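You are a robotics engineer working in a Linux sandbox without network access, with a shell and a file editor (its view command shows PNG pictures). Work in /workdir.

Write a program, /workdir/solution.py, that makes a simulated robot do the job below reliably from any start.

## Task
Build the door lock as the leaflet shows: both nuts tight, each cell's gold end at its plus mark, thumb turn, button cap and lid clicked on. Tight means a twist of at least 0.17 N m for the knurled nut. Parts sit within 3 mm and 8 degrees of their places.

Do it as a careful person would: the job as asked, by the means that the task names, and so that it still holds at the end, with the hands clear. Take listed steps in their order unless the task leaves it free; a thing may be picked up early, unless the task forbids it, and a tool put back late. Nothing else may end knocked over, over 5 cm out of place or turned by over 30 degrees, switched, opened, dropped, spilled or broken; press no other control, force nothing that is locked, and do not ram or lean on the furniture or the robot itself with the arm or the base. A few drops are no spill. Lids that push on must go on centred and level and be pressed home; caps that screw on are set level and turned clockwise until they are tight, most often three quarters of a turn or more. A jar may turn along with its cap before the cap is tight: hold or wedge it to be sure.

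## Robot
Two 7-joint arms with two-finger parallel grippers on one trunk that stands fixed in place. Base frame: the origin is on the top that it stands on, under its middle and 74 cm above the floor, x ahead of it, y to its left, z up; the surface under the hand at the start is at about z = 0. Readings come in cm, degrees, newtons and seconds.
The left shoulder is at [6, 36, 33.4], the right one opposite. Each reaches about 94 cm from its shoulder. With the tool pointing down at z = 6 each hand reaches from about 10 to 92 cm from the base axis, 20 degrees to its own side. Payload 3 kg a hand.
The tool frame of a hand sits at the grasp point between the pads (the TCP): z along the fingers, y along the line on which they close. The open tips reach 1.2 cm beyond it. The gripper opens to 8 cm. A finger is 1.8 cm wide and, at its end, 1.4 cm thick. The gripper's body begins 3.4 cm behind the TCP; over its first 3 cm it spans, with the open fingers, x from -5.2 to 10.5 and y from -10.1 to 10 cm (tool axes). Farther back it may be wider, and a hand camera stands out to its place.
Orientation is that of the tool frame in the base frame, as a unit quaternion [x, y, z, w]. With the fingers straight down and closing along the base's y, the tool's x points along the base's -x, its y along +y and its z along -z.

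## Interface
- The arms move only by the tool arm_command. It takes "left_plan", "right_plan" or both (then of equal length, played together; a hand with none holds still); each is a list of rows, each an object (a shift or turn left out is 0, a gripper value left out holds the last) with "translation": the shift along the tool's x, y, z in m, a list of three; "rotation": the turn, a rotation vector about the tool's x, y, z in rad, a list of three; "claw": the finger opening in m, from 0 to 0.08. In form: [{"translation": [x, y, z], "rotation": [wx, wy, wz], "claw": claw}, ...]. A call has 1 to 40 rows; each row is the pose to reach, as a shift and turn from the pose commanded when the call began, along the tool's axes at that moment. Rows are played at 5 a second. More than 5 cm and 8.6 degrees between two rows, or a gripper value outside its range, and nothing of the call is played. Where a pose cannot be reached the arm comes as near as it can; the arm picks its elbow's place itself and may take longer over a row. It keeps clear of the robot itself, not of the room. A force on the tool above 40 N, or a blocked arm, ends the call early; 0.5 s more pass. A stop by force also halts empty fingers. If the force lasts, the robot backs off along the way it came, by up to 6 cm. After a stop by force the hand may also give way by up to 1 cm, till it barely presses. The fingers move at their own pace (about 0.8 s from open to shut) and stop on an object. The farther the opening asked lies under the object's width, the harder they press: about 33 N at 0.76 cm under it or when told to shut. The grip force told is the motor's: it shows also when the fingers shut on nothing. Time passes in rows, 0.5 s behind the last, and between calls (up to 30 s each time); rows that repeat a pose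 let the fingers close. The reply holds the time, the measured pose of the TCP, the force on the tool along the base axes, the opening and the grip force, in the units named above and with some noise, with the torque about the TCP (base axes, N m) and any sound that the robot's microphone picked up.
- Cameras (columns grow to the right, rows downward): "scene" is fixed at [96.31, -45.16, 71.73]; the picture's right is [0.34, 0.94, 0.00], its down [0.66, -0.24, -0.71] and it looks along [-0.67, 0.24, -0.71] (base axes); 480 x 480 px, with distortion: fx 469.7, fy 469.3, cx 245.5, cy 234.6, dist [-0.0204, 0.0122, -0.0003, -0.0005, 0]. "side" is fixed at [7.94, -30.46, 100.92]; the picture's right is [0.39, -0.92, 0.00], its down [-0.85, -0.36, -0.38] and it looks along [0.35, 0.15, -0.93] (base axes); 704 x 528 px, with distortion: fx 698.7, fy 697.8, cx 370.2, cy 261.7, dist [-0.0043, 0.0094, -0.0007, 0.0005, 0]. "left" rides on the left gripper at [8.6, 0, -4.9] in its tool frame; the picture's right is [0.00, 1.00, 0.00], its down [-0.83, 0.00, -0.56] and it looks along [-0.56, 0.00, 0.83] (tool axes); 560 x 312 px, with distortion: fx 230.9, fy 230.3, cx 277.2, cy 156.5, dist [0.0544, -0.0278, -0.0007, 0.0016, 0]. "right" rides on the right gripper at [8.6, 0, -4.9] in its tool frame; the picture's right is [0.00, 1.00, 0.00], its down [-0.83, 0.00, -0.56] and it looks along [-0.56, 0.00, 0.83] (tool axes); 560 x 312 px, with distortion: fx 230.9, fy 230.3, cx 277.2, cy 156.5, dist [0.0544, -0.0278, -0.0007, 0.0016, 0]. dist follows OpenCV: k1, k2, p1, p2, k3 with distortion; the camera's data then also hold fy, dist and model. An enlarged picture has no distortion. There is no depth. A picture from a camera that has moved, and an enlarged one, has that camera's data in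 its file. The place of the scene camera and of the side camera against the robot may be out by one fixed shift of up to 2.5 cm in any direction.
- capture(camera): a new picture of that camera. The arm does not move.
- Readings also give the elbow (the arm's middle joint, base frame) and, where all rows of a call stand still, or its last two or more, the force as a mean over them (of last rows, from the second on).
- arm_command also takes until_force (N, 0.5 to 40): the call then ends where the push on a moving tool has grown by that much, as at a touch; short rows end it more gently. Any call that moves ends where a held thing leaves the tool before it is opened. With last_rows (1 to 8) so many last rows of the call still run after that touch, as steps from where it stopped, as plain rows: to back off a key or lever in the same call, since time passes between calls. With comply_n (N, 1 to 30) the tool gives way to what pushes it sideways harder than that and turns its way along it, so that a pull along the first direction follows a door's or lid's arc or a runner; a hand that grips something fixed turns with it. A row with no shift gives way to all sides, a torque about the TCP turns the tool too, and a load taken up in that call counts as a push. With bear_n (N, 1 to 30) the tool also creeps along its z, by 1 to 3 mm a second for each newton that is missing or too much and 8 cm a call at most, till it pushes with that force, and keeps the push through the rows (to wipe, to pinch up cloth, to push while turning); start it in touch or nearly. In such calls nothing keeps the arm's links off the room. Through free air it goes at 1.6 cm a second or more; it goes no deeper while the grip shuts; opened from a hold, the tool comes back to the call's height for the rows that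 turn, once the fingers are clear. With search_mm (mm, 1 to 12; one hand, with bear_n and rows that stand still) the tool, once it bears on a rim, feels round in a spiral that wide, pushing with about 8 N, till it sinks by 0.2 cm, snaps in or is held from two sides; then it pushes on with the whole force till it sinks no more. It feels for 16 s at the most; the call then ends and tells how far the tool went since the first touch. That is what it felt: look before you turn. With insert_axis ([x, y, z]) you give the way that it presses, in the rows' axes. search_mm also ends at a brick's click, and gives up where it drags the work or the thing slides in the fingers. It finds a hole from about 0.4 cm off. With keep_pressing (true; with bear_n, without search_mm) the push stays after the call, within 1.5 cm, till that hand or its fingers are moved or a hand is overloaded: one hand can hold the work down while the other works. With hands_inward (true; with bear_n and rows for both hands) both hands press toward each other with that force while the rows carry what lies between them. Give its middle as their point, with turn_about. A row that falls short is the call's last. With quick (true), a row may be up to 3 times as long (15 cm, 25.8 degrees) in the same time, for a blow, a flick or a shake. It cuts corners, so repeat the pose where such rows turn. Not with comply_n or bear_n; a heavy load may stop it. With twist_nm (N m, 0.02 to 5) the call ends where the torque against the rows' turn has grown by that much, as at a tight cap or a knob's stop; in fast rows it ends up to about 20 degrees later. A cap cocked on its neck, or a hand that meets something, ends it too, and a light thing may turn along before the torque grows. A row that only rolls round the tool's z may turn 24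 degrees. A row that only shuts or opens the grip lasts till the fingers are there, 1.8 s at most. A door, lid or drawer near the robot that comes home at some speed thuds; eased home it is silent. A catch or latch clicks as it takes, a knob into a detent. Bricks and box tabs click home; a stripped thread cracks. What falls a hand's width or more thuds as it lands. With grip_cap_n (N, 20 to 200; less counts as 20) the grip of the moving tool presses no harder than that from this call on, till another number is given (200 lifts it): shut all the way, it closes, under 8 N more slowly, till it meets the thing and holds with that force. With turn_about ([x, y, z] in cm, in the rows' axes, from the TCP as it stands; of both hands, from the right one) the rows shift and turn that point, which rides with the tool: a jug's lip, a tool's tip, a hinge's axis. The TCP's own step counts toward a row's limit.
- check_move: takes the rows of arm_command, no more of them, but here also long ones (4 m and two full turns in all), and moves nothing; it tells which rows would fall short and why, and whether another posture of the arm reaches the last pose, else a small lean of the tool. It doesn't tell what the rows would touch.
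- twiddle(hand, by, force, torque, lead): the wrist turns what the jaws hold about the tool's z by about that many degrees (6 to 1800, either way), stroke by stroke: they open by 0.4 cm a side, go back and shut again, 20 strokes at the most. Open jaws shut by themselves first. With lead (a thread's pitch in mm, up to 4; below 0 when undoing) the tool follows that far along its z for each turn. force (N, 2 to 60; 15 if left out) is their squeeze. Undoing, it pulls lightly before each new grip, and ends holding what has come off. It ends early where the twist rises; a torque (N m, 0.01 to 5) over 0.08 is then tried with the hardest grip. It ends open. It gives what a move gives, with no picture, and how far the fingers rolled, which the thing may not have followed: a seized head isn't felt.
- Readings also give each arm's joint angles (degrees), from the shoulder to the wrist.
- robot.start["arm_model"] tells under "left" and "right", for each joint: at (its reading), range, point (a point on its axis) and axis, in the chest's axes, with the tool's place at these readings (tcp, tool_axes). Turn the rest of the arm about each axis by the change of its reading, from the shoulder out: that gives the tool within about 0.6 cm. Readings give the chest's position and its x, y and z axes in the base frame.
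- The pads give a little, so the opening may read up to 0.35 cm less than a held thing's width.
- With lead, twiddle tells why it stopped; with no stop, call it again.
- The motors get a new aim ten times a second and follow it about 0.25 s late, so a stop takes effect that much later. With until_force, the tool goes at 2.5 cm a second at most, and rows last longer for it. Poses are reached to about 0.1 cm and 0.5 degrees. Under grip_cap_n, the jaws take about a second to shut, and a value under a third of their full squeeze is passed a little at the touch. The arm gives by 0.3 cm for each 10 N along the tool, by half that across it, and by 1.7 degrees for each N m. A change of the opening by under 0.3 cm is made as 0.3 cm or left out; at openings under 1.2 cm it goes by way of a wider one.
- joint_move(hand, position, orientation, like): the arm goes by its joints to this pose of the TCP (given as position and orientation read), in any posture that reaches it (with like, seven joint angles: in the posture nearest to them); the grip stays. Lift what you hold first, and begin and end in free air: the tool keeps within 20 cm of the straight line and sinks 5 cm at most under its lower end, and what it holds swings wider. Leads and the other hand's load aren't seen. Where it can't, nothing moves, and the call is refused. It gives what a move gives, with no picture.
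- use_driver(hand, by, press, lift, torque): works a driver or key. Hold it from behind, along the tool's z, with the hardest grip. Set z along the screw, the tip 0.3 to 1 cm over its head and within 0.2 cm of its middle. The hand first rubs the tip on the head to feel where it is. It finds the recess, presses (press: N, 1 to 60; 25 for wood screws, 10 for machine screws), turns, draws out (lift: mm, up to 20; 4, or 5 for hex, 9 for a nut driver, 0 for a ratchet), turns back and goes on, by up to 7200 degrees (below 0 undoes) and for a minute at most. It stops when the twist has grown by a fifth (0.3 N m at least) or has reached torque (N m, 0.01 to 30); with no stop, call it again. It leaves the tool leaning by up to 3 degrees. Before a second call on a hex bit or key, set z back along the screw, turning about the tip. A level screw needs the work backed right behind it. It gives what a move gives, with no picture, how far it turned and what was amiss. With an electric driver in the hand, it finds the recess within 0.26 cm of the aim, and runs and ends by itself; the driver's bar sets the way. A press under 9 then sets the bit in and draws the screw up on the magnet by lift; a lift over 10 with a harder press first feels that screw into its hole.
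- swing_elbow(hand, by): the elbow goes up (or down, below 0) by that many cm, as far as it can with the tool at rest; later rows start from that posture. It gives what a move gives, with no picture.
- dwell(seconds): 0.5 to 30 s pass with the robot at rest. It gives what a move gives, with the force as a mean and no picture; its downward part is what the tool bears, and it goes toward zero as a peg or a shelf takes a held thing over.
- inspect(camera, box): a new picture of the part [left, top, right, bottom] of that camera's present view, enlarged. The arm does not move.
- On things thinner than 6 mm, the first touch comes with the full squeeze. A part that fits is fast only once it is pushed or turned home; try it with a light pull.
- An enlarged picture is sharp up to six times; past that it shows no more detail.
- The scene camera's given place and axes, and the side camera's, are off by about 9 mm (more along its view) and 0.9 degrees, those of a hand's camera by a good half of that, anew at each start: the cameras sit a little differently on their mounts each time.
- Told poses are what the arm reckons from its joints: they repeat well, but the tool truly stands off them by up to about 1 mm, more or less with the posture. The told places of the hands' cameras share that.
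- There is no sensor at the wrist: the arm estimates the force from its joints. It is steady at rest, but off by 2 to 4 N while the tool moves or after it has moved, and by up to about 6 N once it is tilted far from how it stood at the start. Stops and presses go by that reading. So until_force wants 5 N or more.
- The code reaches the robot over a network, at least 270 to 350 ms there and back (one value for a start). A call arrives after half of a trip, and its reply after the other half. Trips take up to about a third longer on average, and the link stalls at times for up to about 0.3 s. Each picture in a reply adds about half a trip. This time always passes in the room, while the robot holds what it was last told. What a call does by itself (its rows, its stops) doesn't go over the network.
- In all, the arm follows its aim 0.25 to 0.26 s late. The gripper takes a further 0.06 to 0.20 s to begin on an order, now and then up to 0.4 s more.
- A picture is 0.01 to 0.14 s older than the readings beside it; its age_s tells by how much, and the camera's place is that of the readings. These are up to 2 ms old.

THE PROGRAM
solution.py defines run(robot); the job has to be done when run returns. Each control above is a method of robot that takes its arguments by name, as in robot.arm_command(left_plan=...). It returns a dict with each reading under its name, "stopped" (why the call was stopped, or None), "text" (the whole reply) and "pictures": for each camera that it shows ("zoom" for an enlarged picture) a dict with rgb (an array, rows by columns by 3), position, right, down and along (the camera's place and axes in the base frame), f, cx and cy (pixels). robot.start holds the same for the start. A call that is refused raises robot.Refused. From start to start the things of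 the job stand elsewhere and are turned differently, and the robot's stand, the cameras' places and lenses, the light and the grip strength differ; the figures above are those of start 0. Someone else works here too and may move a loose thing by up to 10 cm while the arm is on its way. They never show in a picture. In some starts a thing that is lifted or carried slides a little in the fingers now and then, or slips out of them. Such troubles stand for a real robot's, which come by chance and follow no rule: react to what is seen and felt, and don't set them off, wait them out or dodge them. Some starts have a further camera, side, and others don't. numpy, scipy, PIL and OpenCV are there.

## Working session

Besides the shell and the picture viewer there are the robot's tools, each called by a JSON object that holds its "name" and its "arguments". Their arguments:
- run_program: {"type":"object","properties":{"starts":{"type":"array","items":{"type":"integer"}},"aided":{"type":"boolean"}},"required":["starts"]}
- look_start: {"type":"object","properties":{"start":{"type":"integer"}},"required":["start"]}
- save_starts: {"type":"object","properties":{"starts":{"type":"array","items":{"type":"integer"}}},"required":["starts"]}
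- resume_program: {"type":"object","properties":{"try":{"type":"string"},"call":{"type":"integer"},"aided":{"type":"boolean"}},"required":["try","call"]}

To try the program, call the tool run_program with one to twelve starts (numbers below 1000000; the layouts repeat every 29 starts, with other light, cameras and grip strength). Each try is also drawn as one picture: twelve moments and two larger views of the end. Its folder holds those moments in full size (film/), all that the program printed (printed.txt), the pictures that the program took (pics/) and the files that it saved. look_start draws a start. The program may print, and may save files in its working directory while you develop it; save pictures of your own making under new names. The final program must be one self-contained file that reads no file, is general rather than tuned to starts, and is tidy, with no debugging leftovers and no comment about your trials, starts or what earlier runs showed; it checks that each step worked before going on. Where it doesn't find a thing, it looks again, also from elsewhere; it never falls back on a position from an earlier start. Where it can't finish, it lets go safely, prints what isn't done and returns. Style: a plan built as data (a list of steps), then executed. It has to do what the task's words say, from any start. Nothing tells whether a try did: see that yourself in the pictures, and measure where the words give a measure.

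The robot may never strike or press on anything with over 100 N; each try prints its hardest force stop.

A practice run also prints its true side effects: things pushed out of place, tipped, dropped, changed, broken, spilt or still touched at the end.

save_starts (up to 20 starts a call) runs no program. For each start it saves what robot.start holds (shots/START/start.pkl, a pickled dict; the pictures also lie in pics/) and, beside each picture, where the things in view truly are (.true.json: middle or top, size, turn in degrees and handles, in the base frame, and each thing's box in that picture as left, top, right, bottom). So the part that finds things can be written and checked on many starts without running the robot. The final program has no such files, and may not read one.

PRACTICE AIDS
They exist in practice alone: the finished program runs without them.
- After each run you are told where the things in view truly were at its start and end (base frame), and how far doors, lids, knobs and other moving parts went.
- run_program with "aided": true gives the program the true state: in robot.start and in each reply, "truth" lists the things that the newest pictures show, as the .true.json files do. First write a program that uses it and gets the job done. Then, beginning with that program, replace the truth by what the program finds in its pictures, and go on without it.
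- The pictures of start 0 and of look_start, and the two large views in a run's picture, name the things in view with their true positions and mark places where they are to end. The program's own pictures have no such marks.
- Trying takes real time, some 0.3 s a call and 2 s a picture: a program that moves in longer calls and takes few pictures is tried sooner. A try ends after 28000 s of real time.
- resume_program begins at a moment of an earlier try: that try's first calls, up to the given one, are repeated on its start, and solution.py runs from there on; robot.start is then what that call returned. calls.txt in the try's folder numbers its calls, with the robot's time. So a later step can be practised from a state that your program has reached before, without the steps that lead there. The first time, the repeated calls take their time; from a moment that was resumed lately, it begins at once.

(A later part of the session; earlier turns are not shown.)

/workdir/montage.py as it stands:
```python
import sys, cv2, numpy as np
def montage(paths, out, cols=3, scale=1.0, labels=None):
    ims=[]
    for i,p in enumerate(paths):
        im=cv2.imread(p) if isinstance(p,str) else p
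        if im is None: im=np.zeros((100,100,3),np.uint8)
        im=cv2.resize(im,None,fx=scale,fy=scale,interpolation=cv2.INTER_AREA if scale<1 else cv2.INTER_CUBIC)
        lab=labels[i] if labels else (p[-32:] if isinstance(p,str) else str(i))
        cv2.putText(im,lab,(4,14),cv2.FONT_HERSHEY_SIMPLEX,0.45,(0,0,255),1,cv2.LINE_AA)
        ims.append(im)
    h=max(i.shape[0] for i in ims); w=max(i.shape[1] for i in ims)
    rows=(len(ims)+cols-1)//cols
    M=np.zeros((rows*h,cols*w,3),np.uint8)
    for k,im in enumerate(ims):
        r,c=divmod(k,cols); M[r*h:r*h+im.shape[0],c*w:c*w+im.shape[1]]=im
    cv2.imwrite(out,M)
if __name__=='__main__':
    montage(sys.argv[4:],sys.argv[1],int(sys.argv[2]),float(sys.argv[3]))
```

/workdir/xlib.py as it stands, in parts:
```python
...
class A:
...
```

View /workdir/view/a.png

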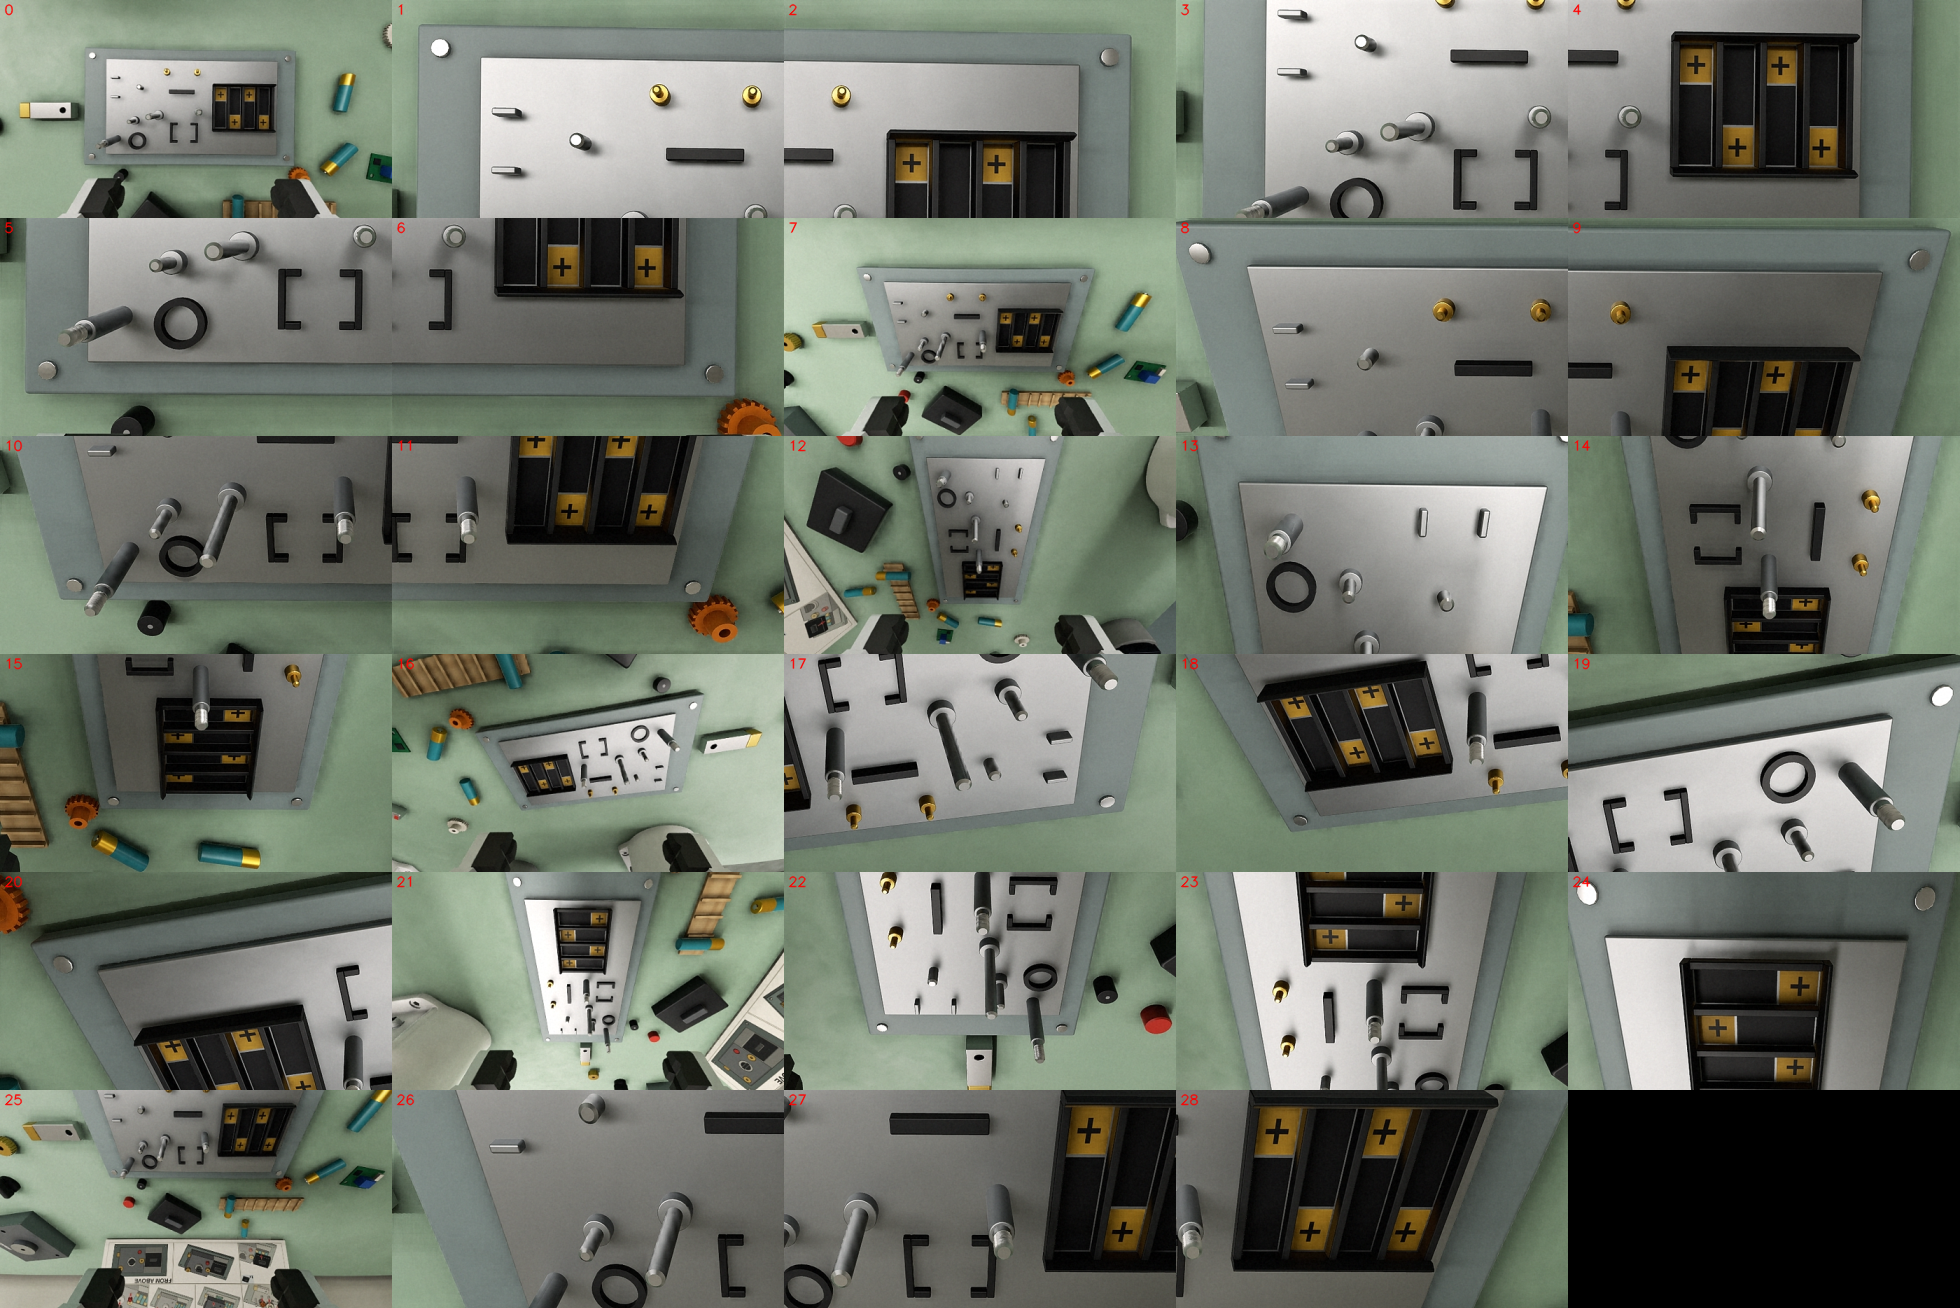

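View /workdir/view/b.png

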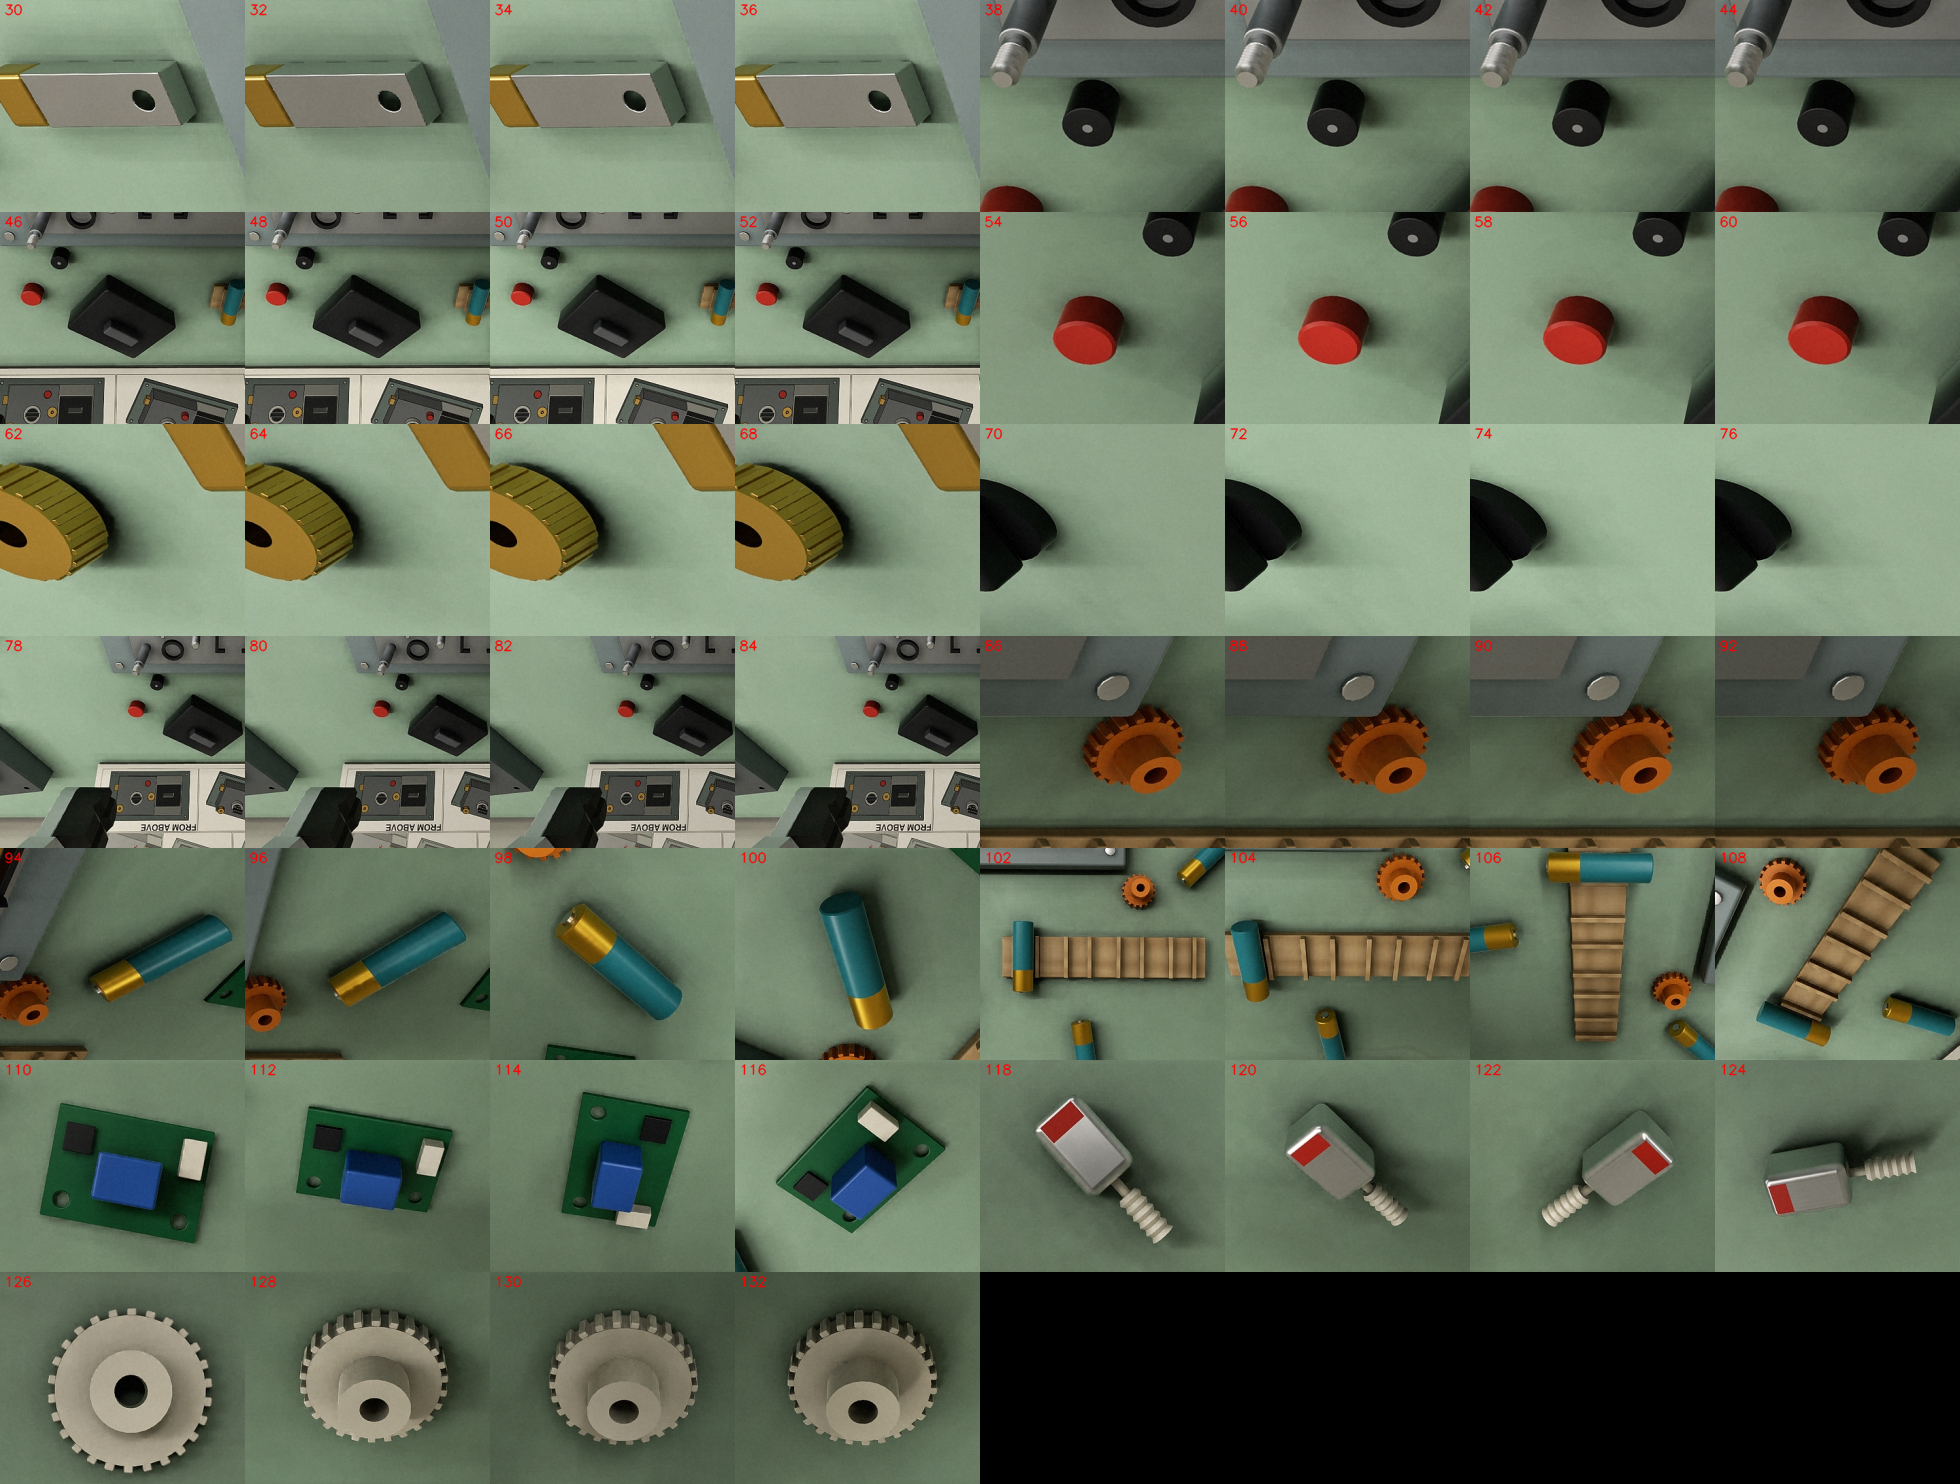

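```bash
cd /workdir; cat > ortho.py <<'EOF'
import pickle,cv2,numpy as np,sys
from montage import montage
def project(pic,P):
    d=P-pic['position']; z=d@pic['along']; x=(d@pic['right'])/z; y=(d@pic['down'])/z
    ok=(z>0)&(x*x+y*y<2.2)
    if 'dist' in pic:
        k1,k2,p1,p2,k3=pic['dist']; r2=x*x+y*y; g=1+k1*r2+k2*r2*r2
        x,y=x*g+2*p1*x*y+p2*(r2+2*x*x),y*g+p1*(r2+2*y*y)+2*p2*x*y
    return np.where(ok,pic['cx']+pic['f']*x,-1e4),np.where(ok,pic['cy']+pic.get('fy',pic['f'])*y,-1e4)
if __name__=='__main__':
  S=3
  X,Y=np.meshgrid(110-np.arange(150*S)/S,95-np.arange(200*S)/S,indexing='ij')
  P=np.stack([X,Y,0*X],-1); ims=[]
  starts=[int(a) for a in sys.argv[1:]]
  for s in starts:
    d=pickle.load(open(f'shots/{s}/start.pkl','rb')); O=np.zeros(P.shape,np.uint8); best=np.zeros(X.shape)
    for c in('side','scene','left','right'):
        pic=d['pictures'][c]; u,v=project(pic,P)
        im=cv2.remap(pic['rgb'],u.astype('f4'),v.astype('f4'),cv2.INTER_LINEAR)
        f=im.astype(float)+1; green=(f[...,1]/np.sqrt(f[...,0]*f[...,2])>1.12)
        sc=(im.sum(-1)>0)*(1+green)
        m=sc>best; O[m]=im[m]; best=np.maximum(best,sc)
    O=O[...,::-1].copy()
    for x,y in((6,36),(6,-36),(0,0)): cv2.circle(O,(int((95-y)*S),int((110-x)*S)),6*S,(0,0,255),1)
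    for x in range(-20,110,20):
        for y in range(-100,100,20): cv2.circle(O,(int((95-y)*S),int((110-x)*S)),1,(255,0,0),-1)
    ims.append(O)
  montage(ims,'view/a.png',3,1,[str(s) for s in starts])
EOF
python3 ortho.py 0 1 2 3 6 7 8 10 11 16 21 28
```

```text
(no output)
```

View /workdir/view/a.png

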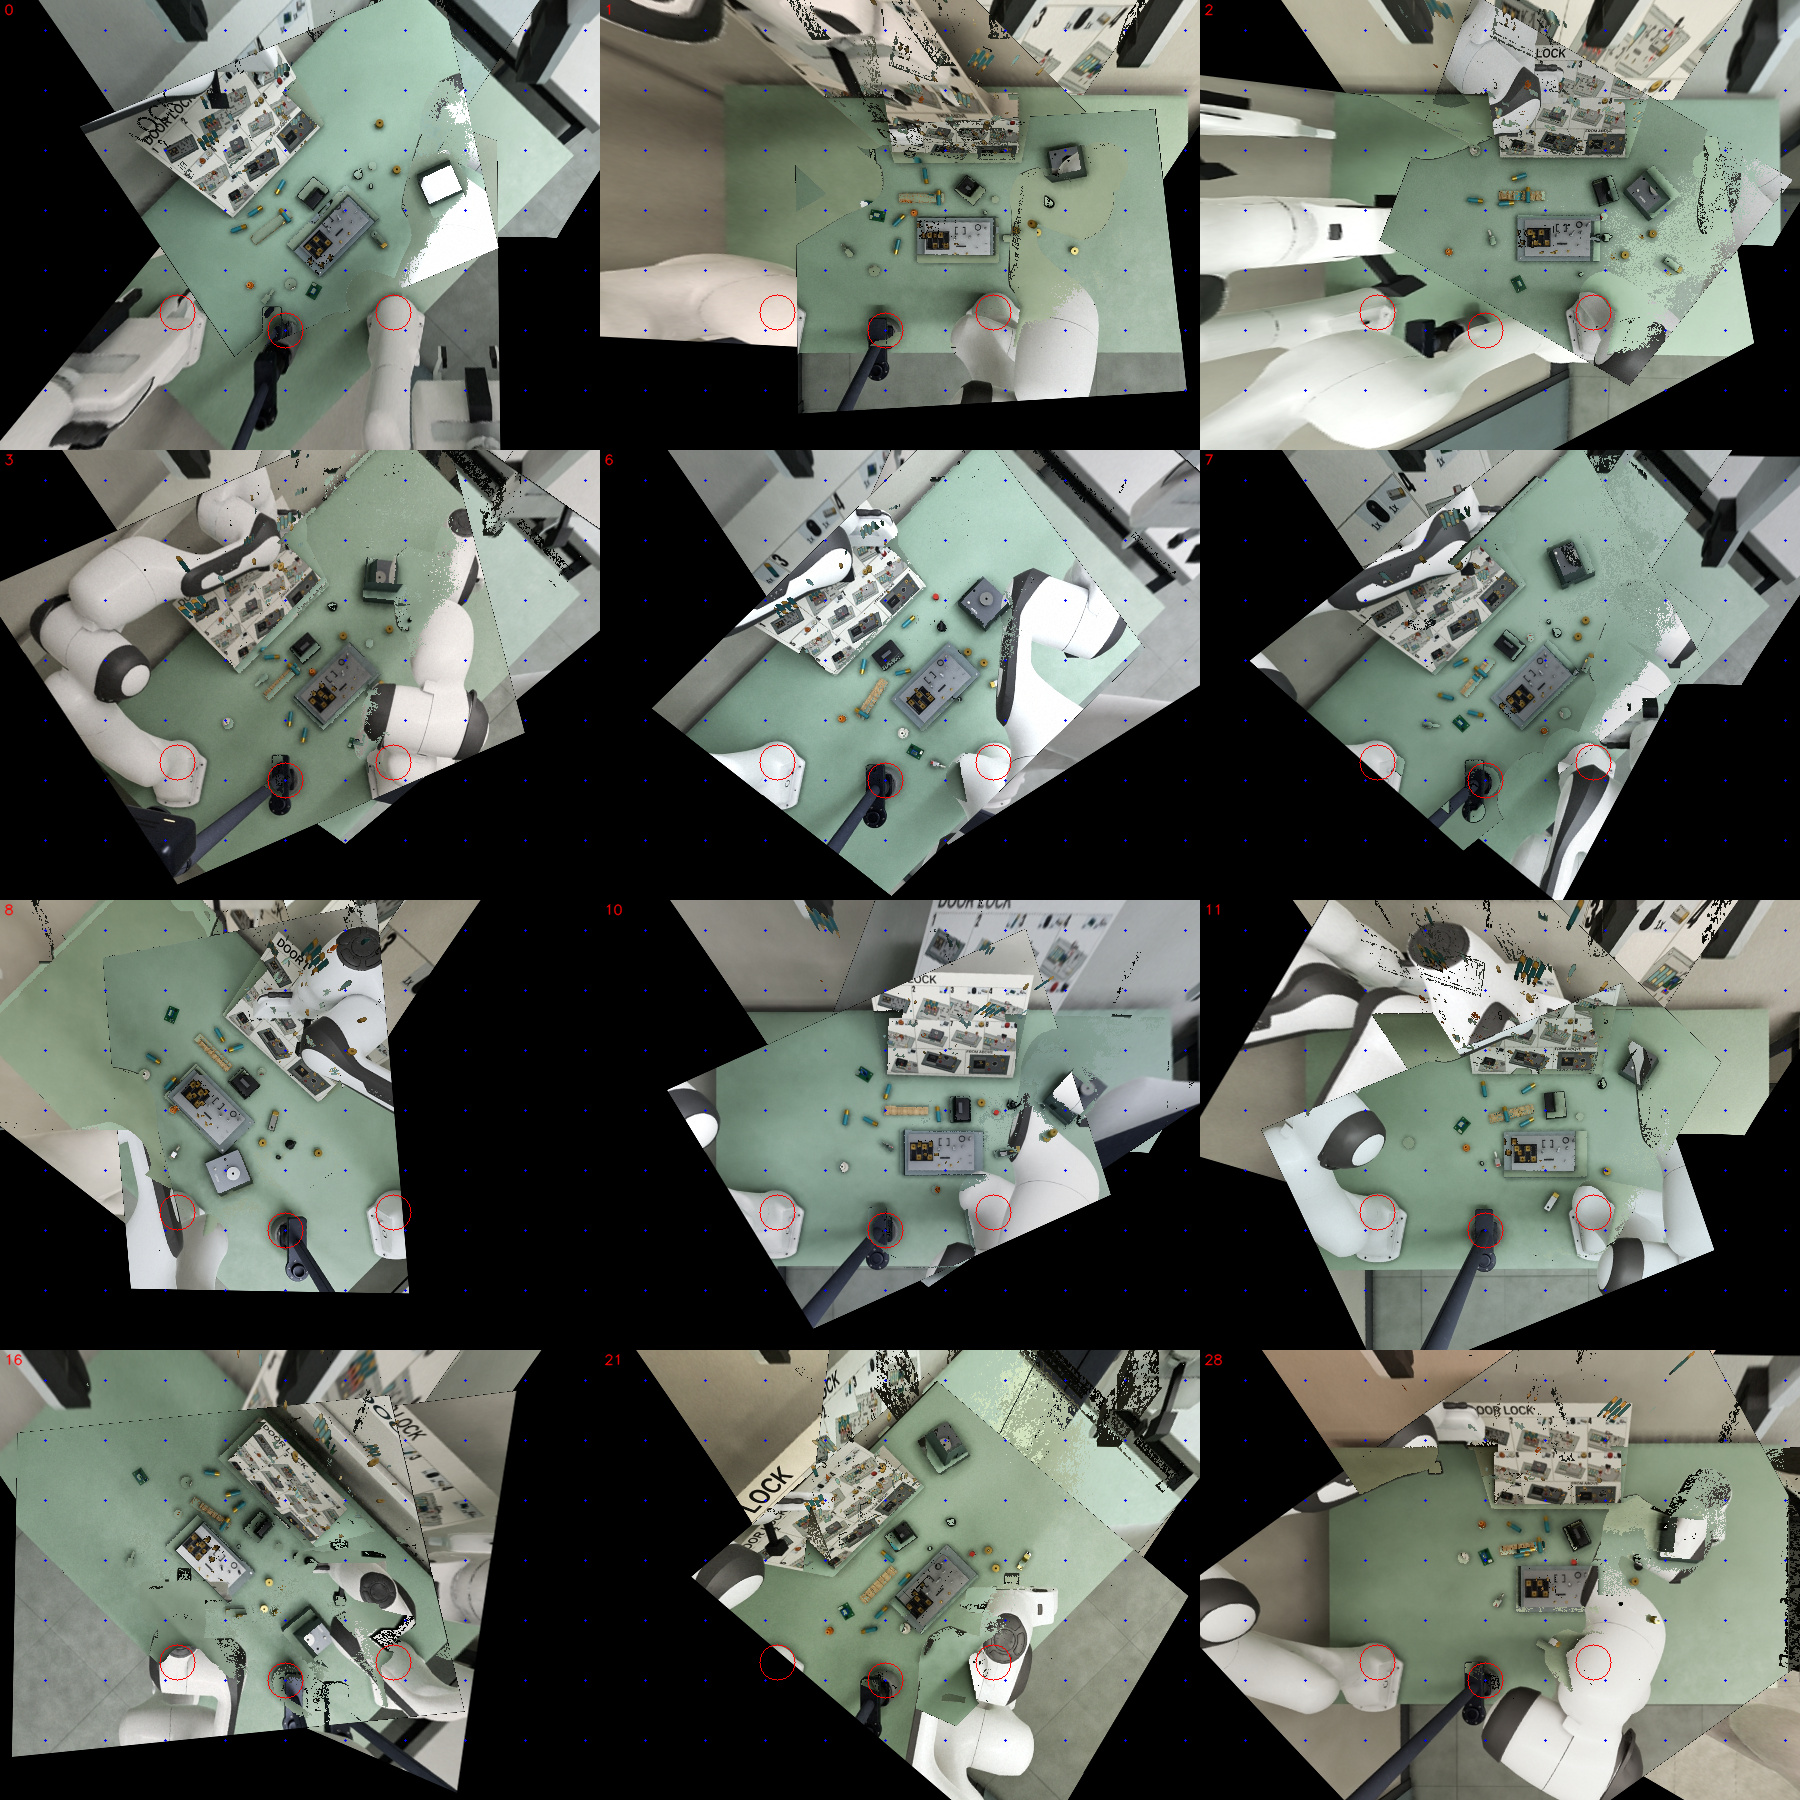

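```bash
cd /workdir
python3 - <<'EOF'
import json,numpy as np
c=json.load(open('/workdir/runs/004_start6/pics/009_zoom.json'))
def bp(u,v,z):
    d=np.array(c['along'])+np.array(c['right'])*(u/1.35-c['cx'])/c['f']+np.array(c['down'])*(v/1.35-c['cy'])/c['f']
    return (np.array(c['position'])+d*(z-c['position'][2])/d[2])[:2]
P=np.array([bp(*p,1.3) for p in[(109,152),(814,146),(824,538),(101,544)]])
C=P.mean(0); ex=P[1]+P[2]-P[0]-P[3]; ex/=np.linalg.norm(ex); ey=np.array([-ex[1],ex[0]])
print(C,np.degrees(np.arctan2(ex[1],ex[0])))
def L(n,pts,z): print(n,[tuple(np.round([(bp(*p,z)-C)@ex,(bp(*p,z)-C)@ey],2).tolist()) for p in pts])
L('sub',[(31,107),(905,100),(921,588),(18,600)],1);L('screw',[(62,140),(874,132),(887,553),(51,560)],1.1)
L('plate',[(109,152),(814,146),(824,538),(101,544)],1.3);L('holder',[(125,242),(375,240),(376,440),(121,441)],2.3)
L('plus',[(162,286),(220,400),(281,285),(340,399),(138,260),(186,316)],1.5)
L('ring',[(686,200),(721,200),(710,200)],1.7);L('cradle',[(437,195),(467,205),(446,277),(521,194),(552,277)],1.8)
L('bar',[(451,396),(558,414)],1.7);L('pins',[(441,487),(569,485),(455,487),(676,416)],1.7);L('guides',[(763,372),(796,382),(765,452),(798,462)],1.7)
L('studs',[(437,322),(601,307),(697,283),(770,205)],1.5)
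EOF
python3 -c "
import pickle,cv2
from montage import montage
L=pickle.load(open('runs/006_start1/log.pkl','rb'))
idx=[10,17,18,27]
montage([L[i]['pic']['rgb'][...,::-1].copy() for i in idx],'view/a.png',2,1.7,[str(i) for i in idx])
"
```

```text
[ 31.09334207 -16.75977538] -45.30343875083991
sub [(-13.31, 7.51), (13.7, 7.51), (13.73, -7.5), (-13.33, -7.63)]
screw [(-12.31, 6.44), (12.7, 6.48), (12.73, -6.46), (-12.35, -6.45)]
plate [(-10.83, 6.01), (10.83, 6.01), (10.84, -6.01), (-10.83, -6.01)]
holder [(-10.15, 3.0), (-2.6, 3.0), (-2.55, -3.07), (-10.16, -3.04)]
plus [(-9.11, 1.78), (-7.3, -1.72), (-5.49, 1.78), (-3.68, -1.72), (-9.85, 2.59), (-8.37, 0.85)]
ring [(6.85, 4.27), (7.92, 4.26), (7.58, 4.27)]
cradle [(-0.74, 4.47), (0.17, 4.16), (-0.47, 1.94), (1.82, 4.48), (2.75, 1.91)]
bar [(-0.32, -1.68), (2.89, -2.26)]
pins [(-0.63, -4.43), (3.21, -4.4), (-0.21, -4.43), (6.44, -2.35)]
guides [(9.09, -1.04), (10.08, -1.35), (9.1, -3.46), (10.08, -3.77)]
studs [(-0.75, 0.61), (4.23, 1.02), (7.15, 1.74), (9.42, 4.14)]
```

View /workdir/view/a.png

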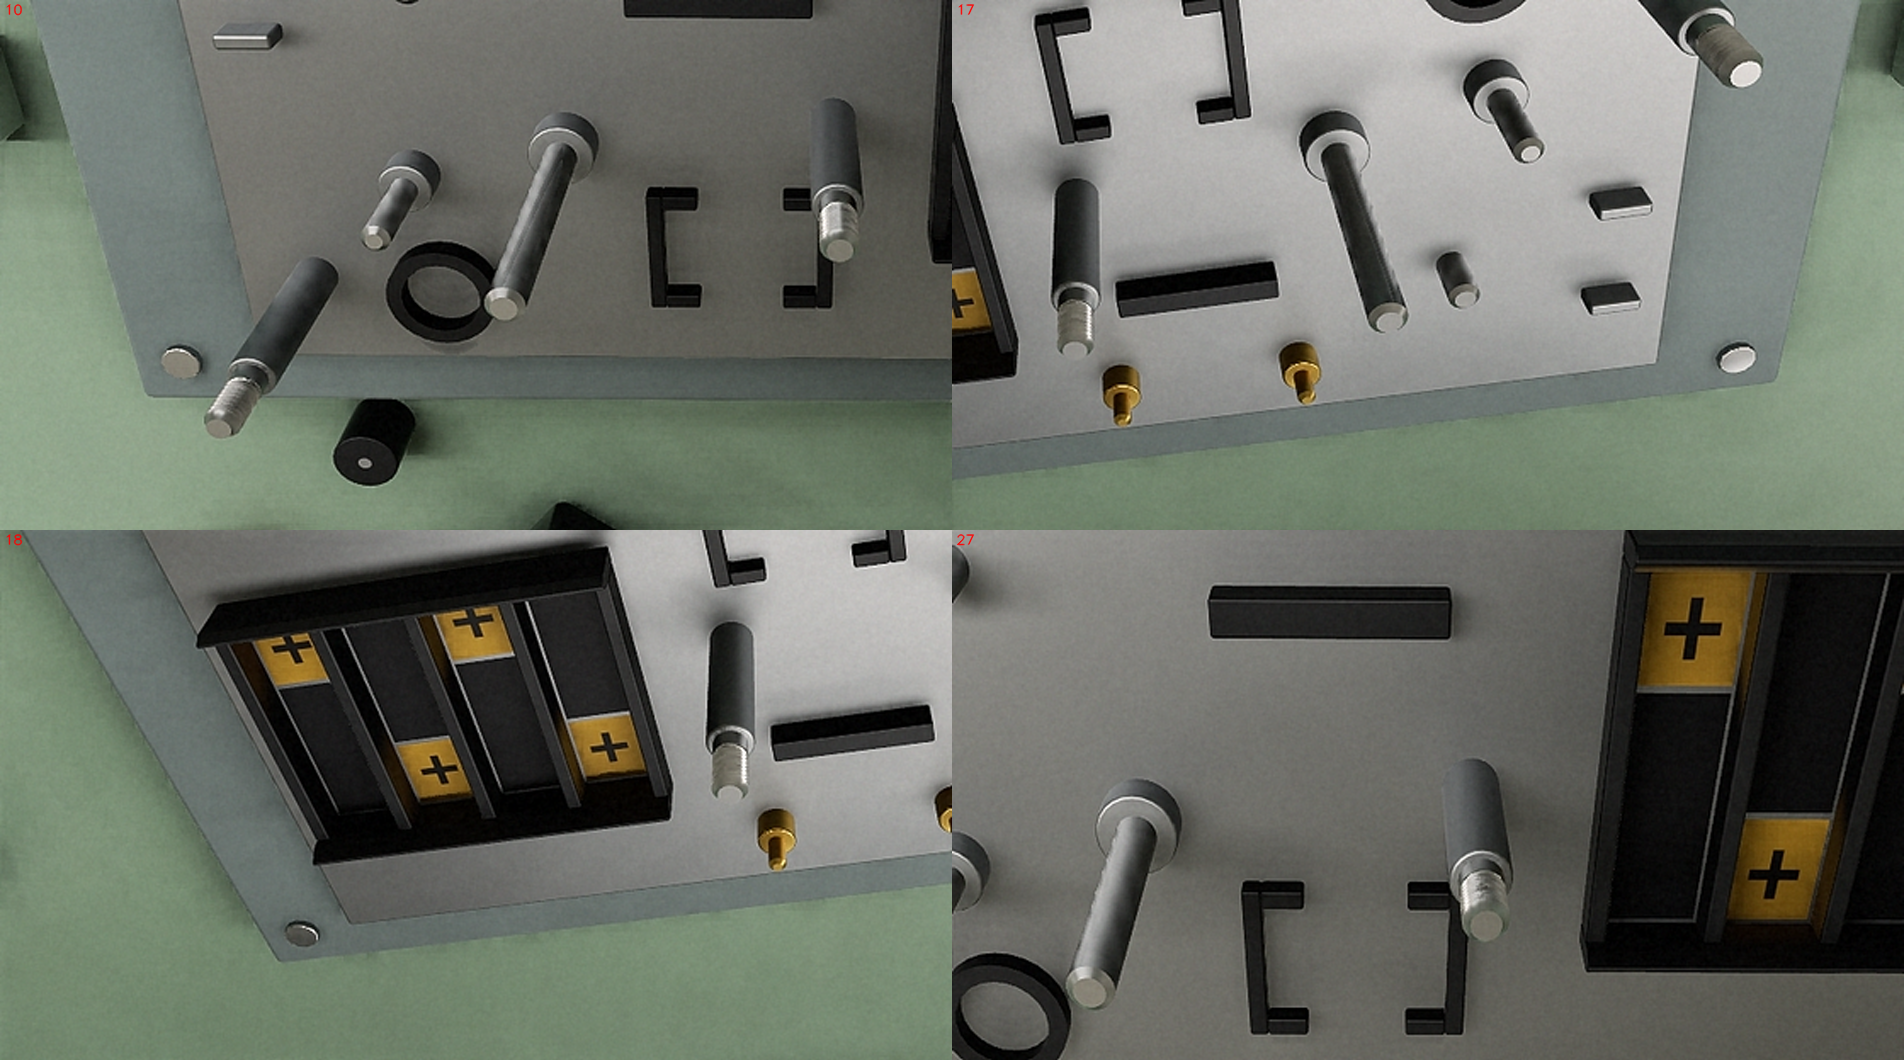

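```bash
mkdir -p /workdir/src; cd /workdir; python3 - <<'EOF'
import pickle,numpy as np
from scipy.spatial.transform import Rotation as Rot
L=pickle.load(open('runs/006_start1/log.pkl','rb'))
for i in list(range(0,29,3))+[98,104,110,116,122,128,132]:
    l=L[i];p=l['pic'];R=Rot.from_quat(l['read']['right_orientation'])
    print(i,np.round(R.inv().apply(p['position']-l['read']['right_position']),2),np.round(R.inv().apply(p['along']),3),np.round(R.inv().apply(p['right']),3),p['position'],p['f'],p['cx'],p['cy'],l['box'] and np.round(l['box']))
for s in range(6):
    d=pickle.load(open(f'shots/{s}/start.pkl','rb'))
    for h in('left','right'):
        p=d['pictures'][h];R=Rot.from_quat(d[h+'_orientation'])
        print(s,h,np.round(R.inv().apply(p['position']-d[h+'_position']),2),np.round(R.inv().apply(p['along']),3),np.round(R.inv().apply(p['right']),3),p['f'],p['fy'],p['cx'],p['cy'],p['dist'],p['rgb'].shape)
EOF
```

```text
0 [ 8.71 -0.09 -4.88] [-0.564 -0.     0.826] [-0.002  1.    -0.001] [ 30.9  -23.63  23.37] 230.9 277.2 156.5 None
3 [ 8.72 -0.1  -4.89] [-0.564 -0.     0.826] [-0.002  1.    -0.001] [ 30.9  -23.64  23.38] 692.4 499.8 157.2 [110. 104. 297. 208.]
6 [ 8.72 -0.1  -4.89] [-0.564 -0.     0.826] [-0.002  1.    -0.001] [ 30.9  -23.64  23.38] 696.3 69.0 16.4 [256. 152. 443. 256.]
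9 [ 8.67 -0.06 -4.9 ] [-0.561  0.001  0.828] [ 0.001  1.    -0.   ] [ 20.8  -23.49  21.96] 695.1 56.3 264.9 [261.  69. 447. 173.]
12 [ 8.64  0.11 -4.94] [-0.561 -0.002  0.827] [-0.004  1.     0.   ] [ 30.97 -36.99  21.18] 230.9 277.2 156.5 None
15 [ 8.64  0.12 -4.94] [-0.561 -0.003  0.827] [-0.005  1.     0.   ] [ 30.96 -36.99  21.18] 604.7 283.6 4.0 [169. 156. 384. 276.]
18 [ 8.49  0.09 -4.88] [-0.561 -0.003  0.828] [-0.006  1.    -0.   ] [ 44.19 -25.9   21.16] 695.7 438.8 52.5 [130. 140. 317. 244.]
21 [ 8.55 -0.11 -4.91] [-0.562  0.001  0.828] [0.003 1.    0.001] [ 30.86 -10.07  21.16] 230.9 277.2 156.5 None
24 [ 8.55 -0.12 -4.91] [-0.562  0.001  0.827] [0.004 1.    0.001] [ 30.85 -10.07  21.16] 605.7 281.1 397.3 [170.   4. 385. 124.]
27 [ 8.65 -0.01 -4.98] [-0.559 -0.001  0.83 ] [-0.001  1.    -0.   ] [ 22.17 -24.19  23.04] 815.2 253.3 473.2 [205.  21. 365. 110.]
98 [ 8.64  0.09 -4.94] [-0.563 -0.005  0.827] [-0.004  1.     0.003] [ 37.05 -15.76  17.33] 808.9 281.0 159.2 [197. 112. 357. 201.]
104 [ 8.68  0.01 -4.93] [-0.561 -0.001  0.828] [0.001 1.    0.002] [ 33.18 -12.01  17.18] 463.1 281.1 154.7 [138.  79. 418. 235.]
110 [ 8.69 -0.02 -4.81] [-0.564 -0.002  0.826] [-0.003  1.    -0.   ] [38.53  2.69 18.77] 808.9 277.7 159.2 [199. 112. 359. 201.]
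116 [ 8.64 -0.14 -4.97] [-0.563  0.002  0.827] [ 0.004  1.    -0.   ] [33.14 12.35 17.36] 808.9 277.7 166.2 [199. 110. 359. 199.]
122 [ 8.64  0.12 -4.93] [-0.563 -0.003  0.827] [-0.005  1.     0.   ] [27.26  1.38 17.51] 808.9 284.4 159.2 [197. 112. 357. 201.]
128 [ 8.67 -0.07 -4.92] [-0.561 -0.001  0.828] [0.002 1.    0.002] [ 9.17  3.7  17.22] 1141.2 276.3 160.6 [223. 125. 335. 187.]
132 [ 8.61 -0.06 -4.9 ] [-0.563 -0.002  0.826] [-0.004  1.     0.   ] [14.72 13.31 17.35] 1157.6 276.2 163.3 [223. 124. 335. 187.]
0 left [ 8.51  0.02 -4.83] [-0.563 -0.     0.826] [-0.001  1.    -0.001] 230.9 230.3 277.2 156.5 [ 0.0544 -0.0278 -0.0007  0.0016  0.    ] (312, 560, 3)
0 right [ 8.75 -0.08 -4.93] [-0.564  0.001  0.826] [ 0.     1.    -0.001] 230.9 230.3 277.2 156.5 [ 0.0544 -0.0278 -0.0007  0.0016  0.    ] (312, 560, 3)
1 left [ 8.5   0.02 -4.87] [-0.562 -0.001  0.827] [-0.001  1.     0.001] 230.9 230.3 277.2 156.5 [ 0.0544 -0.0278 -0.0007  0.0016  0.    ] (312, 560, 3)
1 right [ 8.71 -0.04 -4.93] [-0.563 -0.001  0.826] [-0.  1.  0.] 230.9 230.3 277.2 156.5 [ 0.0544 -0.0278 -0.0007  0.0016  0.    ] (312, 560, 3)
2 left [ 8.59 -0.09 -4.84] [-0.562  0.002  0.827] [ 0.001  1.    -0.002] 230.9 230.3 277.2 156.5 [ 0.0544 -0.0278 -0.0007  0.0016  0.    ] (312, 560, 3)
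2 right [ 8.68  0.12 -4.93] [-0.562  0.002  0.827] [ 0.002  1.    -0.001] 230.9 230.3 277.2 156.5 [ 0.0544 -0.0278 -0.0007  0.0016  0.    ] (312, 560, 3)
3 left [ 8.67 -0.03 -4.85] [-0.561 -0.001  0.828] [0.001 1.    0.002] 230.9 230.3 277.2 156.5 [ 0.0544 -0.0278 -0.0007  0.0016  0.    ] (312, 560, 3)
3 right [ 8.47  0.08 -4.96] [-0.56  -0.001  0.828] [0.    1.    0.001] 230.9 230.3 277.2 156.5 [ 0.0544 -0.0278 -0.0007  0.0016  0.    ] (312, 560, 3)
4 left [ 8.63  0.02 -4.87] [-0.563  0.     0.827] [0.001 1.    0.   ] 230.9 230.3 277.2 156.5 [ 0.0544 -0.0278 -0.0007  0.0016  0.    ] (312, 560, 3)
4 right [ 8.49 -0.07 -4.91] [-0.563  0.002  0.826] [ 0.002  1.    -0.001] 230.9 230.3 277.2 156.5 [ 0.0544 -0.0278 -0.0007  0.0016  0.    ] (312, 560, 3)
5 left [ 8.55 -0.03 -4.82] [-0.563 -0.001  0.826] [-0.001  1.     0.001] 230.9 230.3 277.2 156.5 [ 0.0544 -0.0278 -0.0007  0.0016  0.    ] (312, 560, 3)
5 right [ 8.7  -0.02 -4.91] [-0.562 -0.001  0.827] [0.    1.    0.002] 230.9 230.3 277.2 156.5 [ 0.0544 -0.0278 -0.0007  0.0016  0.    ] (312, 560, 3)
```

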